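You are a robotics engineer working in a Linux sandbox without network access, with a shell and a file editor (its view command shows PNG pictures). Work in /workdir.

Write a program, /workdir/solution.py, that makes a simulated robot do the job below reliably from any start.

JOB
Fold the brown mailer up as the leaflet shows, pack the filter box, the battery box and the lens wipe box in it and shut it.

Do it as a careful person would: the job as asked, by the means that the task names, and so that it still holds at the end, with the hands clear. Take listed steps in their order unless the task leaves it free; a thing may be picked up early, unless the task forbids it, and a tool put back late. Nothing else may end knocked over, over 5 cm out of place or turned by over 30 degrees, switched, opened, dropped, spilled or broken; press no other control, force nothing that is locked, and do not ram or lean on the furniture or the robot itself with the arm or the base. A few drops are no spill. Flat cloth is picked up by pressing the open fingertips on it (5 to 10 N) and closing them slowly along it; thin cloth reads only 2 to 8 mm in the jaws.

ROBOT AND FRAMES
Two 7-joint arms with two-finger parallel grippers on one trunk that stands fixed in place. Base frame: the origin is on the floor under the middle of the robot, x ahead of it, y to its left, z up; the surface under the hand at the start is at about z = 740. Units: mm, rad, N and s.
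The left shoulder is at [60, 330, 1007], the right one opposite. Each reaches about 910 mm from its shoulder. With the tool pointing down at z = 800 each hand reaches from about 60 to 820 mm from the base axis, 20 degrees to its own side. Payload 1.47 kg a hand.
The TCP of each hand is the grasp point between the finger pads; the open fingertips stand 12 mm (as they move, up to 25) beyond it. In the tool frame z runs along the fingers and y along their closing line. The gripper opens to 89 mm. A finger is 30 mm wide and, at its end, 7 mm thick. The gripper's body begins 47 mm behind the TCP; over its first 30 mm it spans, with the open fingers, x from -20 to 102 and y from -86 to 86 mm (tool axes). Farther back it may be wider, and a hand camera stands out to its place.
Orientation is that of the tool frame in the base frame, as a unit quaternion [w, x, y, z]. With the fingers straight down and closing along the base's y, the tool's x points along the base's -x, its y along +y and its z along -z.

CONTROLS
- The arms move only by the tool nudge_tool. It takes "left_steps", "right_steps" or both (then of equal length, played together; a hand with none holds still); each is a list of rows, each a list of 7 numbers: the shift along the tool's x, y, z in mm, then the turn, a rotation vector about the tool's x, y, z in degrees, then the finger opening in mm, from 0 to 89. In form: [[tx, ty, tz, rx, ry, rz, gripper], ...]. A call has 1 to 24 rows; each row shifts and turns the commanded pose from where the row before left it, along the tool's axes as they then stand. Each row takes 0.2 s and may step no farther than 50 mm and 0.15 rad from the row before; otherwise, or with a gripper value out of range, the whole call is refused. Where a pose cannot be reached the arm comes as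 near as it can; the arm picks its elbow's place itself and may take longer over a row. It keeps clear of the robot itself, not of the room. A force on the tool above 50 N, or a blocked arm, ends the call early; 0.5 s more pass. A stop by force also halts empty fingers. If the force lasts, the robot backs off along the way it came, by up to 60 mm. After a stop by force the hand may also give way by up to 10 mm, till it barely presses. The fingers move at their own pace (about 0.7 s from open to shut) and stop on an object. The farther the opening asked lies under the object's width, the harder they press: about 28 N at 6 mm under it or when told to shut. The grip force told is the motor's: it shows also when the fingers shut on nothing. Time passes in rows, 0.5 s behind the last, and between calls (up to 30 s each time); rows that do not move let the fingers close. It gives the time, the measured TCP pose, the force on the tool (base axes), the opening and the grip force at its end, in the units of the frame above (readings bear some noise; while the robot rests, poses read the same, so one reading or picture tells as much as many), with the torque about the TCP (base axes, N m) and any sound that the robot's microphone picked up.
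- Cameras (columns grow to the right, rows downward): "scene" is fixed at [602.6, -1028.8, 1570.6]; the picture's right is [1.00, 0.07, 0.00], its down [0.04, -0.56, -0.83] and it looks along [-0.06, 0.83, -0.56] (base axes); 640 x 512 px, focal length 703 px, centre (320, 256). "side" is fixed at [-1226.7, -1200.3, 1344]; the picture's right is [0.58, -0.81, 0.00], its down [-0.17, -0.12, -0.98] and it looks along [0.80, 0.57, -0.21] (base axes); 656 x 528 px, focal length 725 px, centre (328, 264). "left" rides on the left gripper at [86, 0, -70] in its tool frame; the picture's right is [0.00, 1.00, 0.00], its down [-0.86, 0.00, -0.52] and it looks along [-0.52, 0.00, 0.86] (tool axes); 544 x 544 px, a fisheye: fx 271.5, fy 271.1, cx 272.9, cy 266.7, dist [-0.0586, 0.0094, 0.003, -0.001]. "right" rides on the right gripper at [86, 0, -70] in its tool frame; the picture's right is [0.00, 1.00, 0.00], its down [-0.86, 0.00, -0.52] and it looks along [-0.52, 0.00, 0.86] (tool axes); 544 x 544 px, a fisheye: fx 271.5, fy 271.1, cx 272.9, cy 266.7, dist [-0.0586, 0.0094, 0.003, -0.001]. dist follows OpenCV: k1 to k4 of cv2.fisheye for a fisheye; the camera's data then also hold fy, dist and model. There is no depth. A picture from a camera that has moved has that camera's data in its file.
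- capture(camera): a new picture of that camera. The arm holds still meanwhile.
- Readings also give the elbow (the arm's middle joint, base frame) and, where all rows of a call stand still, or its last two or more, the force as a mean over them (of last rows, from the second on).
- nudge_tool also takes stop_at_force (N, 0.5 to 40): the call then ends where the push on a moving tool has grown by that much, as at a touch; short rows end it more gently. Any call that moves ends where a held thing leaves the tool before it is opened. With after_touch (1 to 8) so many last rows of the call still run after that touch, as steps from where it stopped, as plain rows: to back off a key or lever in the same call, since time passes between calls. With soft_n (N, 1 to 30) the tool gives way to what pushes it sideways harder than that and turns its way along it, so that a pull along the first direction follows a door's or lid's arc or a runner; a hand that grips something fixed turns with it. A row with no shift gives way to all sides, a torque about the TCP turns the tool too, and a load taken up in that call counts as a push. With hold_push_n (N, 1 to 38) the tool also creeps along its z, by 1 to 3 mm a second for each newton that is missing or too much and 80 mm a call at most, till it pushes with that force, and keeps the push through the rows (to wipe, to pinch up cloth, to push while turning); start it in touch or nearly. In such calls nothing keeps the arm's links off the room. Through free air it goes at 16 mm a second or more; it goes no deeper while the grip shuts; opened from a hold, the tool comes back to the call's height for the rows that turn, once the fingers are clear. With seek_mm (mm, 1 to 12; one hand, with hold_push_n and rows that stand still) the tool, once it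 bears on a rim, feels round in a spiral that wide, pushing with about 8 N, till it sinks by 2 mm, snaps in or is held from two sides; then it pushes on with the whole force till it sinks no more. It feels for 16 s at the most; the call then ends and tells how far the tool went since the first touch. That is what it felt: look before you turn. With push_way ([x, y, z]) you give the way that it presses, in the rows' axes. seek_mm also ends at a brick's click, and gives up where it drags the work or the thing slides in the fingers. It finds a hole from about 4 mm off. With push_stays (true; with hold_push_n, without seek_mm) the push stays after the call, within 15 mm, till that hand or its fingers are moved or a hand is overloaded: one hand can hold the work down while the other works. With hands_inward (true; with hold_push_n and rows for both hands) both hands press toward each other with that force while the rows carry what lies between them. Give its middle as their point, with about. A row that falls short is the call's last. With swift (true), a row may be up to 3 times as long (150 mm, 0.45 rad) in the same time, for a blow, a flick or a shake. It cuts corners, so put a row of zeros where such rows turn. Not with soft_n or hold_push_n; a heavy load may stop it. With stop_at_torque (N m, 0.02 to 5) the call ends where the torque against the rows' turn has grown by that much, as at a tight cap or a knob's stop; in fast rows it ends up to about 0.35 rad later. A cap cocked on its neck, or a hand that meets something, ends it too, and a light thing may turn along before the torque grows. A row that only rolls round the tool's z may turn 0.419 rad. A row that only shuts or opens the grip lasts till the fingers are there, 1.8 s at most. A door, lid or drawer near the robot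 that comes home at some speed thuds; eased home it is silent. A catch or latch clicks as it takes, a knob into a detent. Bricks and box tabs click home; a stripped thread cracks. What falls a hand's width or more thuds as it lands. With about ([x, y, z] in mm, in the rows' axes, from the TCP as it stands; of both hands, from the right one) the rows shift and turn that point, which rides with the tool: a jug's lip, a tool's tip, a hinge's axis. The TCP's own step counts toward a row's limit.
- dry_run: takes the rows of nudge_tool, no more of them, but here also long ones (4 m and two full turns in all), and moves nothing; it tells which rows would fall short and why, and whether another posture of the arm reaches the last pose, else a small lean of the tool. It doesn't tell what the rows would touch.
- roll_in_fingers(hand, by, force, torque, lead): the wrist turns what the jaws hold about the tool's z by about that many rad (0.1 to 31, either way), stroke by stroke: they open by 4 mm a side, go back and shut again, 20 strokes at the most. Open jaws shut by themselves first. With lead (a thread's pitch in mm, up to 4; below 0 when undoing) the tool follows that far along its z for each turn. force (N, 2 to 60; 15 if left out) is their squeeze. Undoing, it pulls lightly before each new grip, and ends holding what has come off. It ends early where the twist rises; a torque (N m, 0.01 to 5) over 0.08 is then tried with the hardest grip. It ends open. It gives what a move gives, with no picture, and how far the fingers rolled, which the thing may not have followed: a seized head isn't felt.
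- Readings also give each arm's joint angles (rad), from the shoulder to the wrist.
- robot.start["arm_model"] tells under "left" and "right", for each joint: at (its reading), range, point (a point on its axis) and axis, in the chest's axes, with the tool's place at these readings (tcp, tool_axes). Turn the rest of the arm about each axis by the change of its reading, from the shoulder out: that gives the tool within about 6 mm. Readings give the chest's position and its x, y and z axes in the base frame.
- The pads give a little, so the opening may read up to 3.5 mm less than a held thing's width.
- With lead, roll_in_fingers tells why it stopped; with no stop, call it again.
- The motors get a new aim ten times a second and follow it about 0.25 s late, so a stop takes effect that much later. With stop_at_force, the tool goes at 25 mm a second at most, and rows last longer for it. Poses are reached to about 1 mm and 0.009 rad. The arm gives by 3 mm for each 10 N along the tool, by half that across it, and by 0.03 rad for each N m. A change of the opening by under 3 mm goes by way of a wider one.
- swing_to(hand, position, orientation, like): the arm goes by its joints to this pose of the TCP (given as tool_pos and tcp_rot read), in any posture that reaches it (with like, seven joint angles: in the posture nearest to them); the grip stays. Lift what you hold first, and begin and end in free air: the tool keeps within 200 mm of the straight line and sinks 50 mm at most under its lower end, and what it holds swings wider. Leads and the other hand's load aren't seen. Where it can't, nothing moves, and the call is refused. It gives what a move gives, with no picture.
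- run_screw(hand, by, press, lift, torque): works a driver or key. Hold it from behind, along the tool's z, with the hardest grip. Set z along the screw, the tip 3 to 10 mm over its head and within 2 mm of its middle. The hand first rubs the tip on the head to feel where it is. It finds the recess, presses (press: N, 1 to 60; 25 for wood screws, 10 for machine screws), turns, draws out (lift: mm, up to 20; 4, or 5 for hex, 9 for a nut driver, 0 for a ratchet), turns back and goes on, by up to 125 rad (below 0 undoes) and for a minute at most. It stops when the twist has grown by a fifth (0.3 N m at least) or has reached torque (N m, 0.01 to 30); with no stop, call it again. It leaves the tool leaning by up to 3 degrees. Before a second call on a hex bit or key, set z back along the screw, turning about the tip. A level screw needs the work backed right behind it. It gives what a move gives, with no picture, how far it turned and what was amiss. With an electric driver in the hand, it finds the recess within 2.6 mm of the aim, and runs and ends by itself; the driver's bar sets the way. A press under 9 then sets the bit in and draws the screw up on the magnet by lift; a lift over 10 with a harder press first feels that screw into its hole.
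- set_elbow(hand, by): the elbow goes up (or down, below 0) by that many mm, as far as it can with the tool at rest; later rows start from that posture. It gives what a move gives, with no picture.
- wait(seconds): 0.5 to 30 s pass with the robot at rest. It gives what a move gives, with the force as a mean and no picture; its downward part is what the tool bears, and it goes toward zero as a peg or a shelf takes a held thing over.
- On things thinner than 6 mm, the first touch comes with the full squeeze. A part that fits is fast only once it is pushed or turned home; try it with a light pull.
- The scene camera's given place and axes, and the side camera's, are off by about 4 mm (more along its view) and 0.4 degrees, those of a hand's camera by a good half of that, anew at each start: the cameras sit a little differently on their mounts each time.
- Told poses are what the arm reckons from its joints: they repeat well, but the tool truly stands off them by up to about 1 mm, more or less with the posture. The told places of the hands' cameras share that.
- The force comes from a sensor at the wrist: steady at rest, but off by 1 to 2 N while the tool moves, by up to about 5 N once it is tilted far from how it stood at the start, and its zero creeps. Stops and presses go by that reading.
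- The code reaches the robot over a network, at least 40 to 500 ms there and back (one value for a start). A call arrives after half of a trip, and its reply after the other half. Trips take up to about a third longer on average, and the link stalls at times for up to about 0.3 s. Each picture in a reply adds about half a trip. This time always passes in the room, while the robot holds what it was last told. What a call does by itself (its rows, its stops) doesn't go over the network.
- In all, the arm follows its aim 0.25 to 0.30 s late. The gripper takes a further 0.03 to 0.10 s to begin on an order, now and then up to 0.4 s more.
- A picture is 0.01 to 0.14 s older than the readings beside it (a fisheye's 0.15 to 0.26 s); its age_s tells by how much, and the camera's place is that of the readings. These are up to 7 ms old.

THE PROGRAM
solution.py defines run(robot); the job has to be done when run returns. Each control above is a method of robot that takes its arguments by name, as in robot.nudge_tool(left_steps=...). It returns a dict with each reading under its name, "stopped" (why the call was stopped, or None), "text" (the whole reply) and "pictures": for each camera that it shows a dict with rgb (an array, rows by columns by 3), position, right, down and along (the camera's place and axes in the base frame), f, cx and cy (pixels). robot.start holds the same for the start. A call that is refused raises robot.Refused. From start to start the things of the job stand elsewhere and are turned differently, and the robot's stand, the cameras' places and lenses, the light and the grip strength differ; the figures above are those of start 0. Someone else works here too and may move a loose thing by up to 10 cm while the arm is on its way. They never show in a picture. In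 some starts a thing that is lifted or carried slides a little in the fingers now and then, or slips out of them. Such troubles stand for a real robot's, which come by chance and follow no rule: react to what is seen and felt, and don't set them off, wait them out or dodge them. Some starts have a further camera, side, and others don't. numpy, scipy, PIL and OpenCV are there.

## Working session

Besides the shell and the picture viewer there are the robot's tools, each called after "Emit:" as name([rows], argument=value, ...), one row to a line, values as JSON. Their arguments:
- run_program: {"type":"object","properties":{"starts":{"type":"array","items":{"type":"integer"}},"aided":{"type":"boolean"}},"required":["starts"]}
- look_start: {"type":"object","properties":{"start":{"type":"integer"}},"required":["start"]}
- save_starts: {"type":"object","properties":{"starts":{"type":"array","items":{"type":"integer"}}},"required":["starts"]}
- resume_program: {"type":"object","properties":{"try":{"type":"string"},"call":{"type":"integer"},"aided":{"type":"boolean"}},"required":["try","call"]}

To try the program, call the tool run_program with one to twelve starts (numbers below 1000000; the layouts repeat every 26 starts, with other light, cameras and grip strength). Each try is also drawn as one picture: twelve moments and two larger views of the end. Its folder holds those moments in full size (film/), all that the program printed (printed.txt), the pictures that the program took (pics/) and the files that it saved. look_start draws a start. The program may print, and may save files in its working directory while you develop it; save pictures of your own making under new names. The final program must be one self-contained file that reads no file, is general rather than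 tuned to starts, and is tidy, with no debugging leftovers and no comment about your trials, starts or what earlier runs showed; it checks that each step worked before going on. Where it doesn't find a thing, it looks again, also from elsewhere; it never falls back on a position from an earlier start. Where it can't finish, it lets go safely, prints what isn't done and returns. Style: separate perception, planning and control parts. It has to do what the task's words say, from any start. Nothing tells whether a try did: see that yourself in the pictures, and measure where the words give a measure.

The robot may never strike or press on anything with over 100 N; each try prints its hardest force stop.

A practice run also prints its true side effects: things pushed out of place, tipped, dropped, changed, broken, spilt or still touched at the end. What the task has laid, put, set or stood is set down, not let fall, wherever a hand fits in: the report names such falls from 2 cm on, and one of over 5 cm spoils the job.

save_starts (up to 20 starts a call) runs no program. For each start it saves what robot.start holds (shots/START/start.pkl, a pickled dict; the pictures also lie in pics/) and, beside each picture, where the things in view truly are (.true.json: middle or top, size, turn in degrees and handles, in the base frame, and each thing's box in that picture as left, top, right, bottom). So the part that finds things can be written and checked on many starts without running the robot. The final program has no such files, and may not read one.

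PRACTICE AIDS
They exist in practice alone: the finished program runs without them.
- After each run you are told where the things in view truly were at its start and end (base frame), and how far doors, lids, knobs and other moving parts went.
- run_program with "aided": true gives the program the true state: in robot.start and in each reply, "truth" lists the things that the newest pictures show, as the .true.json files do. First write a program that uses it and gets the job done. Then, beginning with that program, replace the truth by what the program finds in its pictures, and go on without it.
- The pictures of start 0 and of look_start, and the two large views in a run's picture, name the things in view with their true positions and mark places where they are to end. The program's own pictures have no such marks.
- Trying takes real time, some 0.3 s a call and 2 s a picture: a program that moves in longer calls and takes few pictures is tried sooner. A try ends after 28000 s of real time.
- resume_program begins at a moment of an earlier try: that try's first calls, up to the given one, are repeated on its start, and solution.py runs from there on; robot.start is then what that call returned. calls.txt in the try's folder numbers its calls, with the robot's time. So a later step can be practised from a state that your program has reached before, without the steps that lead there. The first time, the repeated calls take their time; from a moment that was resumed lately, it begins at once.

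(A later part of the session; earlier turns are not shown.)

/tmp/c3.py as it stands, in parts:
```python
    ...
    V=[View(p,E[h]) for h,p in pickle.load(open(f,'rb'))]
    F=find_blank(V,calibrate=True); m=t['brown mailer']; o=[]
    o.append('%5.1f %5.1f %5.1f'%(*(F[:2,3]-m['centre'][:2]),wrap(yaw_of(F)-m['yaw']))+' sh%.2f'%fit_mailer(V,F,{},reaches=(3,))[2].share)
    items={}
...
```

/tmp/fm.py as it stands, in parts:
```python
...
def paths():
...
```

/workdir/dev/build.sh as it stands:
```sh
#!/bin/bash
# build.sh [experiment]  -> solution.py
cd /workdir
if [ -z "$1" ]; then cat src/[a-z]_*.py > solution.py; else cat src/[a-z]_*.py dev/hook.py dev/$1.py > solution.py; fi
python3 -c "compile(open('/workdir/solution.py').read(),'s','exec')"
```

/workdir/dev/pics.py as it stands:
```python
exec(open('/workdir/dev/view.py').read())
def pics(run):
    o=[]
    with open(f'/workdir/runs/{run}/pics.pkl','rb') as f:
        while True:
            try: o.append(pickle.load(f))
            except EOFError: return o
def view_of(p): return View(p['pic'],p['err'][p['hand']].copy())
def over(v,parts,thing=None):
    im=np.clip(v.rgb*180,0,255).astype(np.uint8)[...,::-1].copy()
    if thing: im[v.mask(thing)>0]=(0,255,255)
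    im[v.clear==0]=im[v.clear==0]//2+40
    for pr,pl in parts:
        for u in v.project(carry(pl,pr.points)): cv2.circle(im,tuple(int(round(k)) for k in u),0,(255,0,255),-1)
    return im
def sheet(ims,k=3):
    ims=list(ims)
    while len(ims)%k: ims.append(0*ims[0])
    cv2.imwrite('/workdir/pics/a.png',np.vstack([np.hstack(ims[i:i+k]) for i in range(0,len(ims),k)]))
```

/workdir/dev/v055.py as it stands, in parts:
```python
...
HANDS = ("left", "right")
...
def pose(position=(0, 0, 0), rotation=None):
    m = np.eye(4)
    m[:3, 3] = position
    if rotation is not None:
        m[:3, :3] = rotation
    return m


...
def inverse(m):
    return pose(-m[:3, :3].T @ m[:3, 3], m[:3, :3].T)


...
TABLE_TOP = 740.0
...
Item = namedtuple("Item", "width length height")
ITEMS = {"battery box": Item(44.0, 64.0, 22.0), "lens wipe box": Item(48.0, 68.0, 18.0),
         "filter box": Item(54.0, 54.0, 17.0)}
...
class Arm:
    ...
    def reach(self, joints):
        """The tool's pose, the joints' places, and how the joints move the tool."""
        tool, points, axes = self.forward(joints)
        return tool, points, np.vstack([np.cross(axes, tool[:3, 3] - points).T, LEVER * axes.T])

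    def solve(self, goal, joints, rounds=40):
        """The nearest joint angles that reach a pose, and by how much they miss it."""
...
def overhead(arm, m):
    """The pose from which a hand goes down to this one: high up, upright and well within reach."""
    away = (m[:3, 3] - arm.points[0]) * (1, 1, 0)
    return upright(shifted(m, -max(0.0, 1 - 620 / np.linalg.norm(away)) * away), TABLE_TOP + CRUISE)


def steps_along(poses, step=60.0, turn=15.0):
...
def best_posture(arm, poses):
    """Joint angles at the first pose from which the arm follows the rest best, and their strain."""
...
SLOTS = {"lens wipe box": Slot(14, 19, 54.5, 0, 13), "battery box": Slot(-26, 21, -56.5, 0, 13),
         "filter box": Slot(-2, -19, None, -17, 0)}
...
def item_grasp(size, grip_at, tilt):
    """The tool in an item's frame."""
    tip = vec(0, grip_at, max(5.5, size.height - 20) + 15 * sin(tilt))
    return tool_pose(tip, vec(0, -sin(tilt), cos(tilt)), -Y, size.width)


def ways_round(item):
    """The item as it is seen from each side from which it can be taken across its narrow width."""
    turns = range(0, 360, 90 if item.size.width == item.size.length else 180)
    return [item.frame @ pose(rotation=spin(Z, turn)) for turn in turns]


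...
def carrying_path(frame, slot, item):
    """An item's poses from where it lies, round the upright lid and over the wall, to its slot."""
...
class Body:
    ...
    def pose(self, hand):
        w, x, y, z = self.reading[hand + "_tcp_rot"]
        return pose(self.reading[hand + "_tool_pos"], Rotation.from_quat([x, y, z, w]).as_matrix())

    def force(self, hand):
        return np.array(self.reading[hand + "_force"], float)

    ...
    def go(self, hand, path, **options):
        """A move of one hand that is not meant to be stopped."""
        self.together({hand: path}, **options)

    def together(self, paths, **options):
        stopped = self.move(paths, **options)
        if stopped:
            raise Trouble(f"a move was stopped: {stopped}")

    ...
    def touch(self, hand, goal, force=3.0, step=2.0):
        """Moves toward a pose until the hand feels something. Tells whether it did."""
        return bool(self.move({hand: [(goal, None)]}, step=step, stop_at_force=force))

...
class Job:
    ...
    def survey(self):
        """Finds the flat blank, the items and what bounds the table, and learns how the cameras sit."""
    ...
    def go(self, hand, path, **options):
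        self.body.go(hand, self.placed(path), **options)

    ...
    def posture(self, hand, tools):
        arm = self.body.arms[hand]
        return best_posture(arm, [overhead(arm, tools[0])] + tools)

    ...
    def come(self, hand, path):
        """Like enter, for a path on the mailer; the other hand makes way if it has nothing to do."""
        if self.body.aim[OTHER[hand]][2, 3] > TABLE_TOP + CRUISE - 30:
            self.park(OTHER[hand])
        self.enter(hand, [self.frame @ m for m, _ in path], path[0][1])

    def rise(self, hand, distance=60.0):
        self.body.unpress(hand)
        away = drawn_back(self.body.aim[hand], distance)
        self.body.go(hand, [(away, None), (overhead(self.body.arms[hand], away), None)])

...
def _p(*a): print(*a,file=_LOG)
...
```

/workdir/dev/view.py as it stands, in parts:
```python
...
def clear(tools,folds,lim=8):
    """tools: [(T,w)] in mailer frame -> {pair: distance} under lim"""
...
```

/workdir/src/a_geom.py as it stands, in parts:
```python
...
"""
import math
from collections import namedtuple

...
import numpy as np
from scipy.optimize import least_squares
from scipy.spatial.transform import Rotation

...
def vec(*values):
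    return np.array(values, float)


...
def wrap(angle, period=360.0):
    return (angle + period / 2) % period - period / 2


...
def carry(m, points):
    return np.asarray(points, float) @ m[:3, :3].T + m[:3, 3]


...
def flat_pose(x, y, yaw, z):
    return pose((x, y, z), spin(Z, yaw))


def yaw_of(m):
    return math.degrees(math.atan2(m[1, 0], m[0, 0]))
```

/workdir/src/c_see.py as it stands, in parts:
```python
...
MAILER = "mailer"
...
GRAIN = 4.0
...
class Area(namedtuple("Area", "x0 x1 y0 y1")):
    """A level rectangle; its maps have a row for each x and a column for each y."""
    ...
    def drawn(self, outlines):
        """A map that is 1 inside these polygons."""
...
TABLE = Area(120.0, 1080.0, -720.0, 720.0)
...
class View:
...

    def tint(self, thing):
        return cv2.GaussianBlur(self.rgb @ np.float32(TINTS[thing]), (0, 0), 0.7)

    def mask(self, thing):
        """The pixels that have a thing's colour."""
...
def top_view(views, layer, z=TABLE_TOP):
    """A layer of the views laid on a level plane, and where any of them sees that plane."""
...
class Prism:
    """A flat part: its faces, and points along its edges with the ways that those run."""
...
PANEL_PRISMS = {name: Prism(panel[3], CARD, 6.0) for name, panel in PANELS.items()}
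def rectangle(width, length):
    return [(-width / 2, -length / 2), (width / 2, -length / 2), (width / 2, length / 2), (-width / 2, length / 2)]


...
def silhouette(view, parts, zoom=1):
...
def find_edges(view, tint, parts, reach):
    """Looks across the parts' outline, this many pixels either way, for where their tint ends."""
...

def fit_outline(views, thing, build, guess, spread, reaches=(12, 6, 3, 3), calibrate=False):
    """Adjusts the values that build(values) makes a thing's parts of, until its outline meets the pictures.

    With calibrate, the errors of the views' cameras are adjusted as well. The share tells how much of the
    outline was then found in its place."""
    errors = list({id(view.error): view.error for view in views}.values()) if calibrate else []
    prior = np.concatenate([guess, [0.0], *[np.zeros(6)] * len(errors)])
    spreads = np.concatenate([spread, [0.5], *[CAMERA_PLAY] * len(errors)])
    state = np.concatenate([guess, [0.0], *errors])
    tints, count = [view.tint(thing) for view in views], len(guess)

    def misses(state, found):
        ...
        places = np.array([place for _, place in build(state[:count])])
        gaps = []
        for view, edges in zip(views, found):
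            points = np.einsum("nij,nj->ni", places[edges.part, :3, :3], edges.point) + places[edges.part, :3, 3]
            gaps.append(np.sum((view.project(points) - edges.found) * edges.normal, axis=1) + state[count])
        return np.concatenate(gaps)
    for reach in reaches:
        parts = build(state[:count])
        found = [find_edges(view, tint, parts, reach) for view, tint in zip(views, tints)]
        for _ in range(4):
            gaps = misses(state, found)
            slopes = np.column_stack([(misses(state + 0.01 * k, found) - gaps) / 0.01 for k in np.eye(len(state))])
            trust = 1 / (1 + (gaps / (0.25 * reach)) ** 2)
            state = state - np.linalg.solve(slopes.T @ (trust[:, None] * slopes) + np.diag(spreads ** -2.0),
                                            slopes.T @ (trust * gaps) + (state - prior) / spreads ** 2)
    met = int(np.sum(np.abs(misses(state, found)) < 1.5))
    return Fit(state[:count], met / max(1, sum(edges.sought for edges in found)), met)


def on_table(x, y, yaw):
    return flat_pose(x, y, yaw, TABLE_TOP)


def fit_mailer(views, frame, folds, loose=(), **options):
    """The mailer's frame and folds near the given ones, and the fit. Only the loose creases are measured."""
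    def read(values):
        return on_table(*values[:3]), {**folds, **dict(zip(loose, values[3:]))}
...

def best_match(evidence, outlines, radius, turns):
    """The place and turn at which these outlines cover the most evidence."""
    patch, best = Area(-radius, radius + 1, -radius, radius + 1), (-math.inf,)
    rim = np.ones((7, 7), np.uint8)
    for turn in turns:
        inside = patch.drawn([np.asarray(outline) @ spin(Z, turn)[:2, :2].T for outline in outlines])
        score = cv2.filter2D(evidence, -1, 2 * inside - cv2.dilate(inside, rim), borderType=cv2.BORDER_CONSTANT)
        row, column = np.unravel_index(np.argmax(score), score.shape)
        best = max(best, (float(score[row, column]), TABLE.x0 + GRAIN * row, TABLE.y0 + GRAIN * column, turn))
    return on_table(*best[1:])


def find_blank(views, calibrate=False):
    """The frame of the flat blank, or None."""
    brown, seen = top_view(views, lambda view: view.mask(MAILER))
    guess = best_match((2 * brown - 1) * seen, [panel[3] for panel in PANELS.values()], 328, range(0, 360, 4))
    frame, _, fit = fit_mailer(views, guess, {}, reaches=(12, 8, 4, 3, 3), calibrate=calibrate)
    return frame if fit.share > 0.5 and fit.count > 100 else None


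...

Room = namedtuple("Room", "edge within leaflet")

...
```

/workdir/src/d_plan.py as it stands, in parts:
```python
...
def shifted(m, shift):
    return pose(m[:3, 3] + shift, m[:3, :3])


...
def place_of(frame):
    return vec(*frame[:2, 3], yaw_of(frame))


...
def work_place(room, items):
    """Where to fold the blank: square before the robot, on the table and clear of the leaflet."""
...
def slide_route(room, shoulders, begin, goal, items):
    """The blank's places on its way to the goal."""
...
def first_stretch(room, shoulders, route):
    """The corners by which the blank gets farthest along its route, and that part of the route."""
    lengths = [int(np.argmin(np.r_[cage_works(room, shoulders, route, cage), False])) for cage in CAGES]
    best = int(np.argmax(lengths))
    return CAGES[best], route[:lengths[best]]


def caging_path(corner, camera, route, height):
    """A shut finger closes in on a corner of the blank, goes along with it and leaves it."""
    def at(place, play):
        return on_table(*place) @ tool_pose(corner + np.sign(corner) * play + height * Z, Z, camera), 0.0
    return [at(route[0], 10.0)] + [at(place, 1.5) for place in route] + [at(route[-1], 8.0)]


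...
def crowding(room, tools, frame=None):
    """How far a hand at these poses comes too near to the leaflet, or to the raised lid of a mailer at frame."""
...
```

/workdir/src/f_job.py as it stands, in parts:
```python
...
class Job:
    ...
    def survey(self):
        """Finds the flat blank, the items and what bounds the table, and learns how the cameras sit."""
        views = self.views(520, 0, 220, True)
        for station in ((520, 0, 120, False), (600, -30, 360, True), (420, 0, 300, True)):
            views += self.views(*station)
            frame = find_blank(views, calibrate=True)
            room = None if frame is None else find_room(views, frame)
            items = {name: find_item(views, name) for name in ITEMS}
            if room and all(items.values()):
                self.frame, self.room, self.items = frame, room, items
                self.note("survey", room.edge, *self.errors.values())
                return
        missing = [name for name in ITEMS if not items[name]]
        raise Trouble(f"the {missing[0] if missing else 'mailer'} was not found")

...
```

View /workdir/pics/a.png

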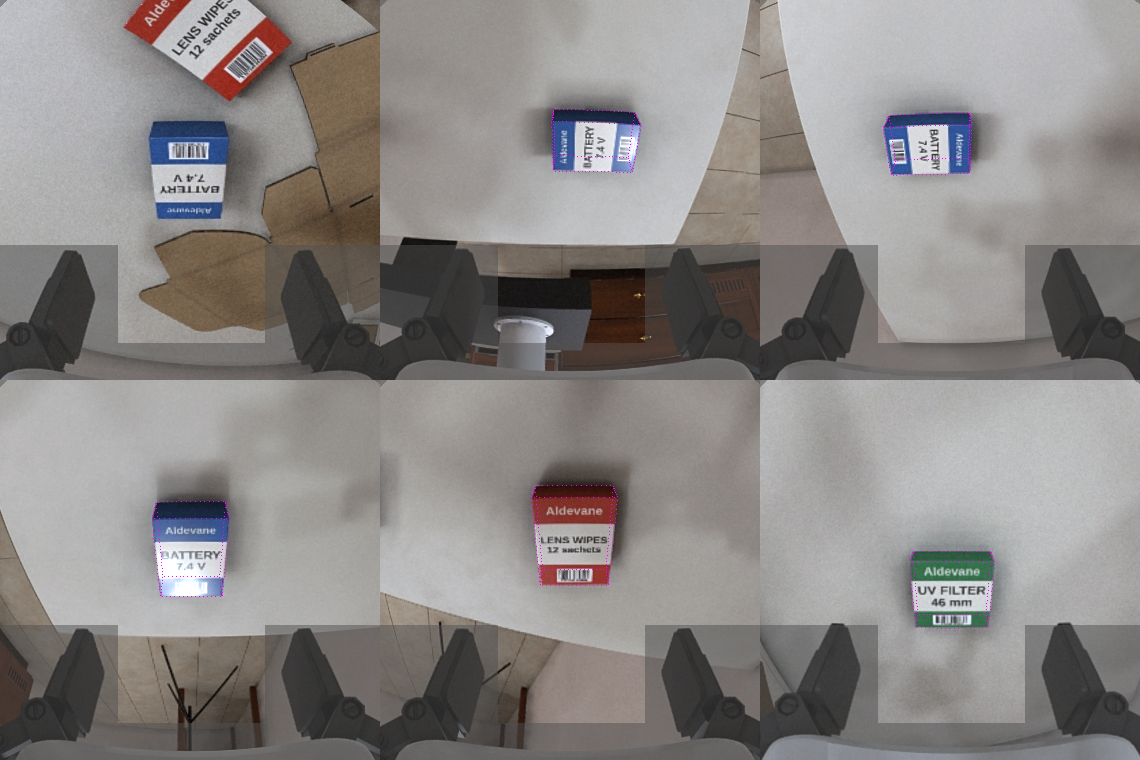

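```bash
cd /workdir; python3 - <<'E'
p='/workdir/src/c_see.py'; s=open(p).read()
a=s.index('def best_match'); b=s.index('Room = namedtuple')
s=s[:a]+'''def find_blank(views):
    """The frame of the flat blank, or None. Fitting its outline also tells how the cameras sit."""
    brown, seen = top_view(views, lambda view: view.mask(MAILER))
    patch, best = Area(-328, 329, -328, 329), (-math.inf,)
    for turn in range(0, 360, 4):
        inside = patch.drawn([carry(on_table(0, 0, turn), prism.faces[0]) for prism in PANEL_PRISMS.values()])
        pattern = 2 * inside - cv2.dilate(inside, np.ones((7, 7), np.uint8))
        score = cv2.filter2D((2 * brown - 1) * seen, -1, pattern, borderType=cv2.BORDER_CONSTANT)
        row, column = np.unravel_index(np.argmax(score), score.shape)
        best = max(best, (float(score[row, column]), TABLE.x0 + GRAIN * row, TABLE.y0 + GRAIN * column, turn))
    frame, _, fit = fit_mailer(views, on_table(*best[1:]), {}, calibrate=True)
    return frame if fit.share > 0.6 and fit.count > 150 else None


Lying = namedtuple("Lying", "frame size share")


def find_item(views, name, floor=TABLE_TOP, wholly=True):
    """How an item lies on a level at that height, or None. It may lie on any of its faces."""
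    flat, best = ITEMS[name], None
    colour, _ = top_view(views, lambda view: view.mask(name), floor + 0.7 * flat.height)
    amount = cv2.boxFilter(colour, -1, (19, 19), normalize=False) * GRAIN ** 2
    points = TABLE.points()[..., :2]
    spots = points[(colour > 0.4) & (np.linalg.norm(points - points[amount >= 0.95 * amount.max()].mean(axis=0), axis=2) < 62)]
    if amount.max() < 300 or len(spots) < 10:
        return None
    middle, _, turn = cv2.minAreaRect(np.float32(spots))
    for size in (flat, Item(flat.height, flat.length, flat.width), Item(flat.height, flat.width, flat.length)):
        prism = Prism(rectangle(size.width, size.length), size.height, 3.0)

        def build(values):
            return [(prism, flat_pose(*values, floor))]
        for more in (0, 90, 45, 135):
            fit = fit_outline(views, name, build, [*middle, turn + more], [30, 30, 30], (14, 9, 5, 3, 2))
            if best is None or fit.share > best.share:
                shapes = [silhouette(view, build(fit.values)) > 0 for view in views]
                if not wholly or any(shape.any() and view.clear[shape].mean() > 0.97 for view, shape in zip(views, shapes)):
                    best = Lying(flat_pose(*fit.values, floor), size, fit.share)
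            if more and best and best.share > 0.7:
                return best
    return best if best and best.share > 0.6 else None


'''+s[b:]
s=s.replace('reaches=(12, 6, 3, 3), calibrate=False','reaches=(18, 11, 6, 4, 4), calibrate=False')
s=s.replace('''        found = [find_edges(view, tint, parts, reach) for view, tint in zip(views, tints)]
''','''        scales = [view.lens.focal[0] / np.linalg.norm(parts[0][1][:3, 3] - view.lens.place) for view in views]
        found = [find_edges(view, tint, parts, max(2, round(reach * scale))) for view, tint, scale in zip(views, tints, scales)]
''').replace('(gaps / (0.25 * reach)) ** 2','(gaps / max(0.5, 0.25 * reach * max(scales))) ** 2')
s=s.replace('''    With calibrate, the errors''','''    The outline is sought within each of the reaches in turn. With calibrate, the errors''')
s=s.replace('''    def tint(self, thing):''','''    def past(self, parts):
        """The view without what these parts hide."""
        view = copy.copy(self)
        view.clear = self.clear * (1 - cv2.dilate(silhouette(self, parts), np.ones((3, 3), np.uint8)))
        return view

    def tint(self, thing):''')
open(p,'w').write(s)
p='/workdir/src/a_geom.py'; s=open(p).read()
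s=s.replace('import math\n','import copy\nimport math\n').replace('from scipy.optimize import least_squares\n','')
open(p,'w').write(s)
E
sed -i 's/find_blank(V,calibrate=True)/find_blank(V)/; s/reaches=(3,)/reaches=(4,)/' /tmp/c3.py; sed -i 's/find_blank(views, calibrate=True)/find_blank(views)/' src/f_job.py
cat > /tmp/c4.py <<'E'
exec(open('/workdir/dev/pics.py').read())
import sys,time
for run in sys.argv[1:]:
    P=pics(run); o=[]
    for p in P:
        if p['pic']['position'][2]>1000: continue
        v=view_of(p)
        for t in p['truth']:
            if t['name'] in ITEMS and np.hypot(*(vec(*t['centre'][:2])-p['pic']['position'][:2]))<125:
                t0=time.time(); r=find_item([v],t['name'])
                o.append('%s '%t['name'][:3]+('NONE' if r is None else '%.1f/%.0f/%.2f'%(np.hypot(*(r.frame[:2,3]-t['centre'][:2])),wrap(yaw_of(r.frame)-t['yaw'],90 if t['name'][0]=='f' else 180),r.share)))
    print(run,*o,sep=' | ')
E
python3 /tmp/c4.py 055_start0 055_start8 055_start15 055_start23 & python3 /tmp/c3.py runs/054*/survey.pkl | cut -c1-150; wait
python3 - <<'E'
exec(open('/workdir/dev/view.py').read())
np.set_printoptions(precision=2)
F=on_table(507,-21,-86.6); n='battery box'; sl=SLOTS[n]; it=Lying(on_table(746,-354,117),ITEMS[n],1); g=item_grasp(it.size,0,13); arm=ARM['right']
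for w in ways_round(it):
    T=[m@g for m in carrying_path(F,sl,w)]; T=[overhead(arm,T[0])]+T; j,c=best_posture(arm,T); print(c)
    for t in steps_along(T)[::2]:
        j2,m=arm.solve(t,j,12); print('  ',t[:3,3].round(),j2,'%.1f'%m,np.linalg.svd(arm.reach(j2)[2],compute_uv=False)[-1].round()); j=j2
E
```

```text
055_start0 | len 0.6/-0/0.79 | bat 0.9/-0/0.84 | len 0.4/-0/0.78 | bat 2.2/0/0.91 | bat 2.4/0/0.82 | bat 1.8/0/0.91 | bat 0.3/0/0.89 | fil 0.3/-1/0.84
055_start8 | fil 0.7/0/0.91 | bat 0.9/-0/0.90 | len 0.2/0/0.79 | bat 2.3/0/0.81 | bat 2.0/-0/0.80 | fil 4.7/1/0.81
055_start15 | len 2.6/0/0.78 | len 2.6/0/0.78 | bat 2.3/-0/0.79 | len 2.3/0/0.75 | len 2.0/0/0.78
055_start23 | bat 0.5/-0/0.84 | len 1.7/-0/0.75 | bat 1.3/-1/0.83 | len 1.1/-1/0.75 | bat 0.3/-1/0.85 | len 1.8/-0/0.74 | bat 2.5/-0/0.87 | len 0.5/-0/0.75 | bat 1.1/-0/0.86 | len 1.2/-0/0.74 | bat 1.4/-1/0.85 | len 0.5/-0/0.75
0 |  -0.4   0.0  -0.5 sh0.98 |  -0.7  -0.4  -0.3 sh0.80 h22 |  -1.1   0.0   0.0 sh0.86 h18 |   1.1  -0.0  -0.5 sh0.81 h17 | edge | 348.0 | [495. -20. 
15 |   0.9   1.2   0.1 sh1.00 |   1.8   2.8  -0.0 sh0.79 h22 |   3.3   0.9   0.2 sh0.81 h18 |  -0.6   1.0   0.6 sh0.93 h17 | edge | 400.0 | [508. -20.
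20 |  -1.1   0.4  -0.5 sh0.98 |  -0.6   0.5   0.2 sh0.87 h22 |   1.3   0.3   0.1 sh0.79 h18 |  -0.9   1.9   0.3 sh0.83 h17 | edge | 396.0 | [504. -20.
23 |   0.8   1.1  -0.8 sh0.95 |  -0.8  -1.5  -0.3 sh0.83 h22 |  -2.3  -0.7  -0.5 sh0.82 h18 |   2.5   3.5  -0.8 sh0.88 h17 | edge | 348.0 | [495. -20.
25.99532716321245
   [ 680. -349. 1070.] [-0.23  0.61  0.36  0.93 -0.2   1.63 -0.41] 0.0 39.0
   [ 708. -350.  951.] [-0.18  0.79  0.33  0.95 -0.27  1.51 -0.38] 0.0 41.0
   [ 737. -351.  831.] [-0.08  1.18  0.27  0.58 -0.32  1.57 -0.4 ] 0.0 14.0
   [ 751. -352.  804.] [-0.04  1.22  0.15  0.58 -0.23  1.55 -0.42] 21.6 14.0
   [ 700. -355.  804.] [-0.11  0.88  0.21  1.21 -0.37  1.22 -0.82] 0.0 57.0
   [ 649. -358.  804.] [-0.22  0.62  0.29  1.69 -0.51  0.92 -1.22] 0.0 80.0
   [ 599. -362.  804.] [-0.38  0.43  0.39  2.05 -0.6   0.66 -1.67] 0.0 81.0
   [ 548. -365.  804.] [-0.61  0.28  0.53  2.33 -0.57  0.42 -2.26] 0.0 56.0
   [ 497. -369.  804.] [-1.07  0.17  0.92  2.55 -0.31  0.28 -3.05] 5.9 37.0
   [ 491. -255.  804.] [-0.78  0.16  0.9   2.54 -0.47  0.3  -2.66] 0.0 37.0
   [ 486. -183.  856.] [-0.85 -0.02  1.2   2.48 -0.1   0.46 -2.77] 0.0 28.0
   [479. -59. 856.] [-0.46  0.31  1.09  2.24 -0.67  0.65 -2.1 ] 0.0 67.0
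   [521.   6. 856.] [-0.17  0.55  0.93  1.94 -0.81  0.82 -2.  ] 0.0 85.0
9.632206661457506
   [ 680. -354. 1070.] [ 0.5   0.88 -1.3   0.88  0.87  1.82  2.29] 0.1 37.0
   [ 704. -355.  951.] [ 0.66  0.95 -1.28  1.28  0.97  1.46  2.17] 0.0 62.0
   [ 729. -356.  831.] [ 0.64  1.09 -1.14  1.39  1.16  1.19  2.06] 0.0 74.0
   [ 741. -356.  804.] [ 0.61  1.13 -1.09  1.38  1.23  1.13  2.02] 0.0 74.0
   [ 619. -363.  804.] [ 0.98  0.92 -1.23  1.98  1.27  0.95  2.01] 0.0 89.0
   [ 497. -369.  804.] [ 1.37  0.78 -1.44  2.44  1.3   0.8   2.09] 0.0 83.0
   [ 491. -255.  804.] [ 1.68  0.83 -1.45  2.45  1.29  0.78  2.39] 0.0 82.0
   [ 486. -183.  856.] [ 1.91  0.83 -1.61  2.39  1.11  0.87  2.67] 0.2 90.0
   [479. -59. 856.] [ 1.97  0.93 -1.5   2.19  1.1   0.94  2.97] 0.0 92.0
   [521.   6. 856.] [ 1.79  1.04 -1.41  1.9   1.12  1.04  3.05] 5.5 90.0
```

```bash
cd /workdir; grep "set down\|cage\|slid" runs/055_start8/log.txt runs/055_start15/log.txt | cut -c10-150; cat > dev/x1.py <<'E'
def run(robot):
    job=Job(robot); body=job.body
    job.survey(); goal=work_place(job.room,job.items)
    for sink,play in ((-0.8,2.5),(-0.8,2.5)):
        route=slide_route(job.room,job.shoulders,place_of(job.frame),goal,job.items); cage,route=first_stretch(job.room,job.shoulders,route)
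        corners = sorted(cage, key=lambda corner: -carry(on_table(*route[0]), corner)[1]); paths={}
        _p(corners,route[0],route[-1])
        for hand, corner in zip(HANDS, corners):
            def cost(camera):
                tools = [m for m, _ in caging_path(corner, camera, route, 0.0)]
                return job.posture(hand, tools)[1] + 0.2 * crowding(job.room, tools)
            camera = min((Y, -Y), key=cost)
            paths[hand] = caging_path(corner, camera, route, 0.0)
            job.come(hand, [(inverse(job.frame) @ m, opening) for m, opening in paths[hand]])
            body.go(hand, [(shifted(paths[hand][0][0], height * Z), 0.0) for height in (120, 12)])
            body.touch(hand, shifted(paths[hand][0][0], -5 * Z))
            height = body.aim[hand][2, 3] - paths[hand][0][0][2, 3]
            job.note("cage", hand, height, body.force(hand))
            paths[hand] = caging_path(corner, camera, route, height + sink)
        body.together({hand: paths[hand][:2] for hand in HANDS}, step=3)
        for k in range(2,len(paths['left'])-1,3):
            body.together({hand: paths[hand][:-1][k:k+3] for hand in HANDS}, step=12, turn=4)
            job.note("slid", route[min(k+1,len(route)-1)], *[v for hand in HANDS for v in (body.force(hand),body.pose(hand)[:3,3]-body.aim[hand][:3,3])])
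        body.together({hand: paths[hand][-1:] for hand in HANDS}, step=3)
        for hand in HANDS: job.rise(hand)
        job.survey()
E
sed -i 's/at(place, 1.5) for/at(place, 2.0) for/' src/d_plan.py; dev/build.sh x1
```

```text
start8/log.txt: 36.9 #18 set down [ 1.4  0.7 -0.2] 54.1 | fil=404,349,748_y164
start8/log.txt: 57.9 #30 set down [ 0.8 -0.6 -0.3] 43.9 | bat=412,-436,751_y-158
start8/log.txt: 95.3 #46 cage left 0.1 |
start8/log.txt:105.1 #49 cage right 0.7 |
start8/log.txt:106.8 #50 caged [-0.2  0.   0.2] [0.  0.3 0.4] |
start8/log.txt:108.6 #51 slid [-0.2  0.1  0.1] [0.1 0.2 0.1] | ~=499,-20,742_y-91
start8/log.txt:765.4 #317 set down [-0.8 -1.3  0.5] 47.5 | len=514,-42,752_y-87_t1
start8/log.txt:832.7 #349 set down [ 0.6 -0.9 -0.1] 43.9 | Ltop=86 bat=516,-2,754_y-88 len=516,-76,752_y-86
start8/log.txt:885.1 #372 set down [1.6 1.5 1.5] 54.1 | bat=514,30,754_y-88 fil=474,-22,752_y93_t1
start15/log.txt: 73.7 #33 set down [ 2.3 -0.1  0.5] 43.9 | bat=747,-354,751_y117
start15/log.txt:114.6 #49 cage left 0.6 |
start15/log.txt:124.7 #52 cage right 0.7 |
start15/log.txt:126.5 #53 caged [-0.1  0.1  0. ] [-0.4  0.3  0.9] |
start15/log.txt:129.6 #54 slid [0.  0.3 0.2] [0.1 0.3 0.6] | ~=511,-19,741_y-91
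start15/log.txt:816.7 #319 set down [ 0.1  0.6 -0.4] 47.2 | len=528,-33,752_y94
```

Emit:
resume_program(try="055_start0", call=34, aided=true)

```text
start 0: the program ran to its end; ended at 218 s after 60 calls; force stops 0; side effects: none; picture: runs/056_start0/film.png
truly, at the start (base frame, mm): brown mailer middle [542.0, 38.0, 741.0], turned 58.0 degrees; filter box middle [543.0, 368.0, 748.0], turned 162.0 degrees; brown mailer inside top [539.0, 40.0, 743.0], turned 58.0 degrees; battery box middle [497.0, -263.0, 751.0], turned 1.0 degrees; lens wipe box middle [636.0, -229.0, 749.0], turned 21.0 degrees; brown mailer left inner wall middle [435.0, -130.0, 741.0], turned to 0.0 degrees (shut 90.0, open 0.0); brown mailer left wall top middle [454.0, -101.0, 741.0], turned to 0.0 degrees (shut 90.0, open 0.0); brown mailer right lid wing middle [445.0, 230.0, 741.0], turned to 0.0 degrees (shut 90.0, open 0.0); brown mailer left outer wall middle [472.0, -72.0, 741.0], turned to 0.0 degrees (shut 90.0, open 0.0); brown mailer lid middle [386.0, 137.0, 741.0], turned to -0.0 degrees (shut 90.0, open 0.0); brown mailer tuck flap middle [312.0, 184.0, 741.0], turned to -0.0 degrees (shut 90.0, open 0.0); brown mailer left front ear middle [554.0, -115.0, 741.0], turned to -0.0 degrees (shut 90.0, open 0.0); brown mailer right back ear middle [530.0, 190.0, 741.0], turned to 0.0 degrees (shut 90.0, open 0.0); brown mailer back wall middle [463.0, 88.0, 741.0], turned to -0.0 degrees (shut 90.0, open 0.0); brown mailer left back ear middle [399.0, -16.0, 741.0], turned to 0.0 degrees (shut 90.0, open 0.0); brown mailer left lid wing middle [326.0, 44.0, 741.0], turned to 0.0 degrees (shut 90.0, open 0.0)
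truly, at the end (base frame, mm): brown mailer middle [492.0, -32.0, 741.0], turned -77.0 degrees; filter box middle [543.0, 368.0, 748.0], turned 162.0 degrees; brown mailer inside top [496.0, -31.0, 743.0], turned -77.0 degrees; battery box middle [497.0, -436.0, 751.0], turned 0.0 degrees; lens wipe box middle [675.0, -424.0, 749.0], turned 21.0 degrees; brown mailer left back ear middle [553.0, 108.0, 742.0], turned to 0.0 degrees (shut 90.0, open 0.0); brown mailer right outer wall middle [522.0, -159.0, 741.0], turned to -0.0 degrees (shut 90.0, open 0.0); brown mailer left outer wall middle [462.0, 94.0, 742.0], turned to 0.0 degrees (shut 90.0, open 0.0); brown mailer left wall top middle [453.0, 128.0, 742.0], turned to 0.0 degrees (shut 90.0, open 0.0); brown mailer right wall top middle [530.0, -192.0, 742.0], turned to 0.1 degrees (shut 90.0, open 0.0); brown mailer left inner wall middle [446.0, 162.0, 742.0], turned to 0.0 degrees (shut 90.0, open 0.0); brown mailer right back ear middle [609.0, -130.0, 742.0], turned to 0.0 degrees (shut 90.0, open 0.0); brown mailer right front ear middle [431.0, -172.0, 742.0], turned to 0.0 degrees (shut 90.0, open 0.0); brown mailer right inner wall middle [538.0, -226.0, 742.0], turned to 0.0 degrees (shut 90.0, open 0.0); brown mailer left lid wing middle [646.0, 118.0, 742.0], turned to 0.0 degrees (shut 90.0, open 0.0); brown mailer back wall middle [582.0, -10.0, 741.0], turned to 0.0 degrees (shut 90.0, open 0.0)
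truly, parts that move: brown mailer left inner wall turns from 90 (shut) to 0 (open) degrees: 0 at the start, 0 to 0 on the way, 0 at the end; brown mailer left wall top turns from 90 (shut) to 0 (open) degrees: 0 at the start, 0 to 0 on the way, 0 at the end; brown mailer right lid wing turns from 90 (shut) to 0 (open) degrees: 0 at the start, 0 to 0 on the way, 0 at the end; brown mailer left outer wall turns from 90 (shut) to 0 (open) degrees: 0 at the start, 0 to 0 on the way, 0 at the end; brown mailer lid turns from 90 (shut) to 0 (open) degrees: -0 at the start, -0 to -0 on the way, -0 at the end; brown mailer tuck flap turns from 90 (shut) to 0 (open) degrees: -0 at the start, -0 to -0 on the way, 0 at the end; brown mailer left front ear turns from 90 (shut) to 0 (open) degrees: -0 at the start, -0 to -0 on the way, 0 at the end; brown mailer right back ear turns from 90 (shut) to 0 (open) degrees: 0 at the start, 0 to 0 on the way, 0 at the end
```

```bash
cd /workdir; cut -c1-220 $(ls -d runs/* | tail -1)/log.txt
```

```text
 86.0 #8 survey 348.0 [-1.  -3.3  2.7  0.   0.  -0.2] [ 0.1 -0.3  3.9  0.2 -0.   0. ] | bat=497,-436,751_y0 fil=543,368,748_y162 len=675,-424,749_y21 ~=542,38,741_y58
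      seen [541.7  38.   57.5]
[array([159.5,  77.5,   0. ]), array([-159.5,  -77.5,    0. ])] [541.7  38.   57.5] [ 507.8 -124.9   10.9]
 95.5 #9 enter left 0.8 |
104.1 #12 cage left 0.2 [-0.4  0.   0.6] |
104.1 #12 enter right 0.4 |
112.7 #15 cage right 0.2 [ 0.1 -0.1  0.5] |
116.6 #17 slid [533.2  -2.7  45.8] [-1.   1.9  3.6] [-0.5 -0.2  0.7] [1.1 1.8 2.7] [0.  0.2 1.2] | ~=535,0,742_y46
118.5 #18 slid [524.7 -43.5  34.2] [-1.2  2.2  3.5] [-0.3 -0.5  0.9] [2.  1.  3.1] [-0.2 -0.   1. ] | ~=527,-42,742_y35
120.5 #19 slid [516.3 -84.2  22.5] [-0.2  1.7  2.9] [-0.6  0.4  0.7] [1.7 1.  2.8] [ 0.2 -0.5  0.8] | ~=518,-82,741_y23
122.5 #20 slid [ 507.8 -124.9   10.9] [-0.7  1.7  3.3] [-0.9 -0.6  0.8] [1.7 0.6 2.3] [ 0.5 -0.6  1. ] | ~=507,-121,742_y10
147.7 #32 survey 348.0 [-1.6 -2.4  2.2  0.1  0.1 -0.2] [ 0.5  1.4  3.3  0.4 -0.1  0. ] |
      seen [ 506.5 -120.7    9.9]
[array([-95., 252.,   0.]), array([159.5, -77.5,   0. ])] [ 506.5 -120.7    9.9] [496.4 -32.1 -78. ]
157.2 #33 enter left 1.5 |
166.4 #36 cage left 0.2 [0.1 0.  0.6] |
166.4 #36 enter right 1.7 |
176.3 #39 cage right -0.7 [ 0.5 -0.1  0.8] |
180.0 #41 slid [ 505.1 -108.6   -2.1] [-3.1 -1.2  4.8] [-0.3  0.1  1. ] [1.2 1.1 2.7] [ 0.  -0.   0.6] | ~=505,-114,742_y0
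181.9 #42 slid [503.7 -96.5 -14.1] [-2.4  0.6  3.8] [0.2 0.2 0.8] [1.4 0.6 1.9] [-0.1  0.8  1. ] | ~=503,-101,742_y-12
183.9 #43 slid [502.4 -84.5 -26.1] [-2.4 -0.3  4. ] [ 0.  -0.5  0.7] [1.9 0.4 2.6] [-0.1  0.6  0.8] | ~=500,-89,742_y-24
185.8 #44 slid [501.  -72.4 -38.1] [-2.3  0.4  3.3] [ 0.4 -0.3  0.5] [1.8 0.  3. ] [-0.2  0.1  0.8] | ~=498,-77,742_y-36
187.8 #45 slid [499.6 -60.3 -50.1] [-1.7  0.9  3.1] [-0.3 -0.1  0.5] [1.4 0.4 3.3] [-0.   0.8  0.9] | ~=496,-63,741_y-48
189.8 #46 slid [498.2 -48.2 -62. ] [-1.1 -0.2  2.5] [-0.1 -0.5  0.8] [ 1.6 -1.1  2.8] [-0.3  0.8  0.9] | ~=494,-50,741_y-61
191.7 #47 slid [496.8 -36.1 -74. ] [-1.1  1.2  2.6] [-0.2 -0.4  0.8] [ 1.6 -1.2  3. ] [-0.1  0.6  1.1] | ~=492,-37,741_y-73
192.9 #48 slid [496.4 -32.1 -78. ] [-0.8  0.8  2.4] [-0.3 -0.5  0.8] [ 2.1 -1.1  3.4] [-0.2  0.9  0.9] | ~=492,-32,741_y-77
217.7 #60 survey 348.0 [-0.7 -3.2  3.2  0.1 -0.1 -0.1] [-0.3 -0.9  4.1  0.2  0.   0. ] |
      seen [491.4 -31.6 -76.7]
```

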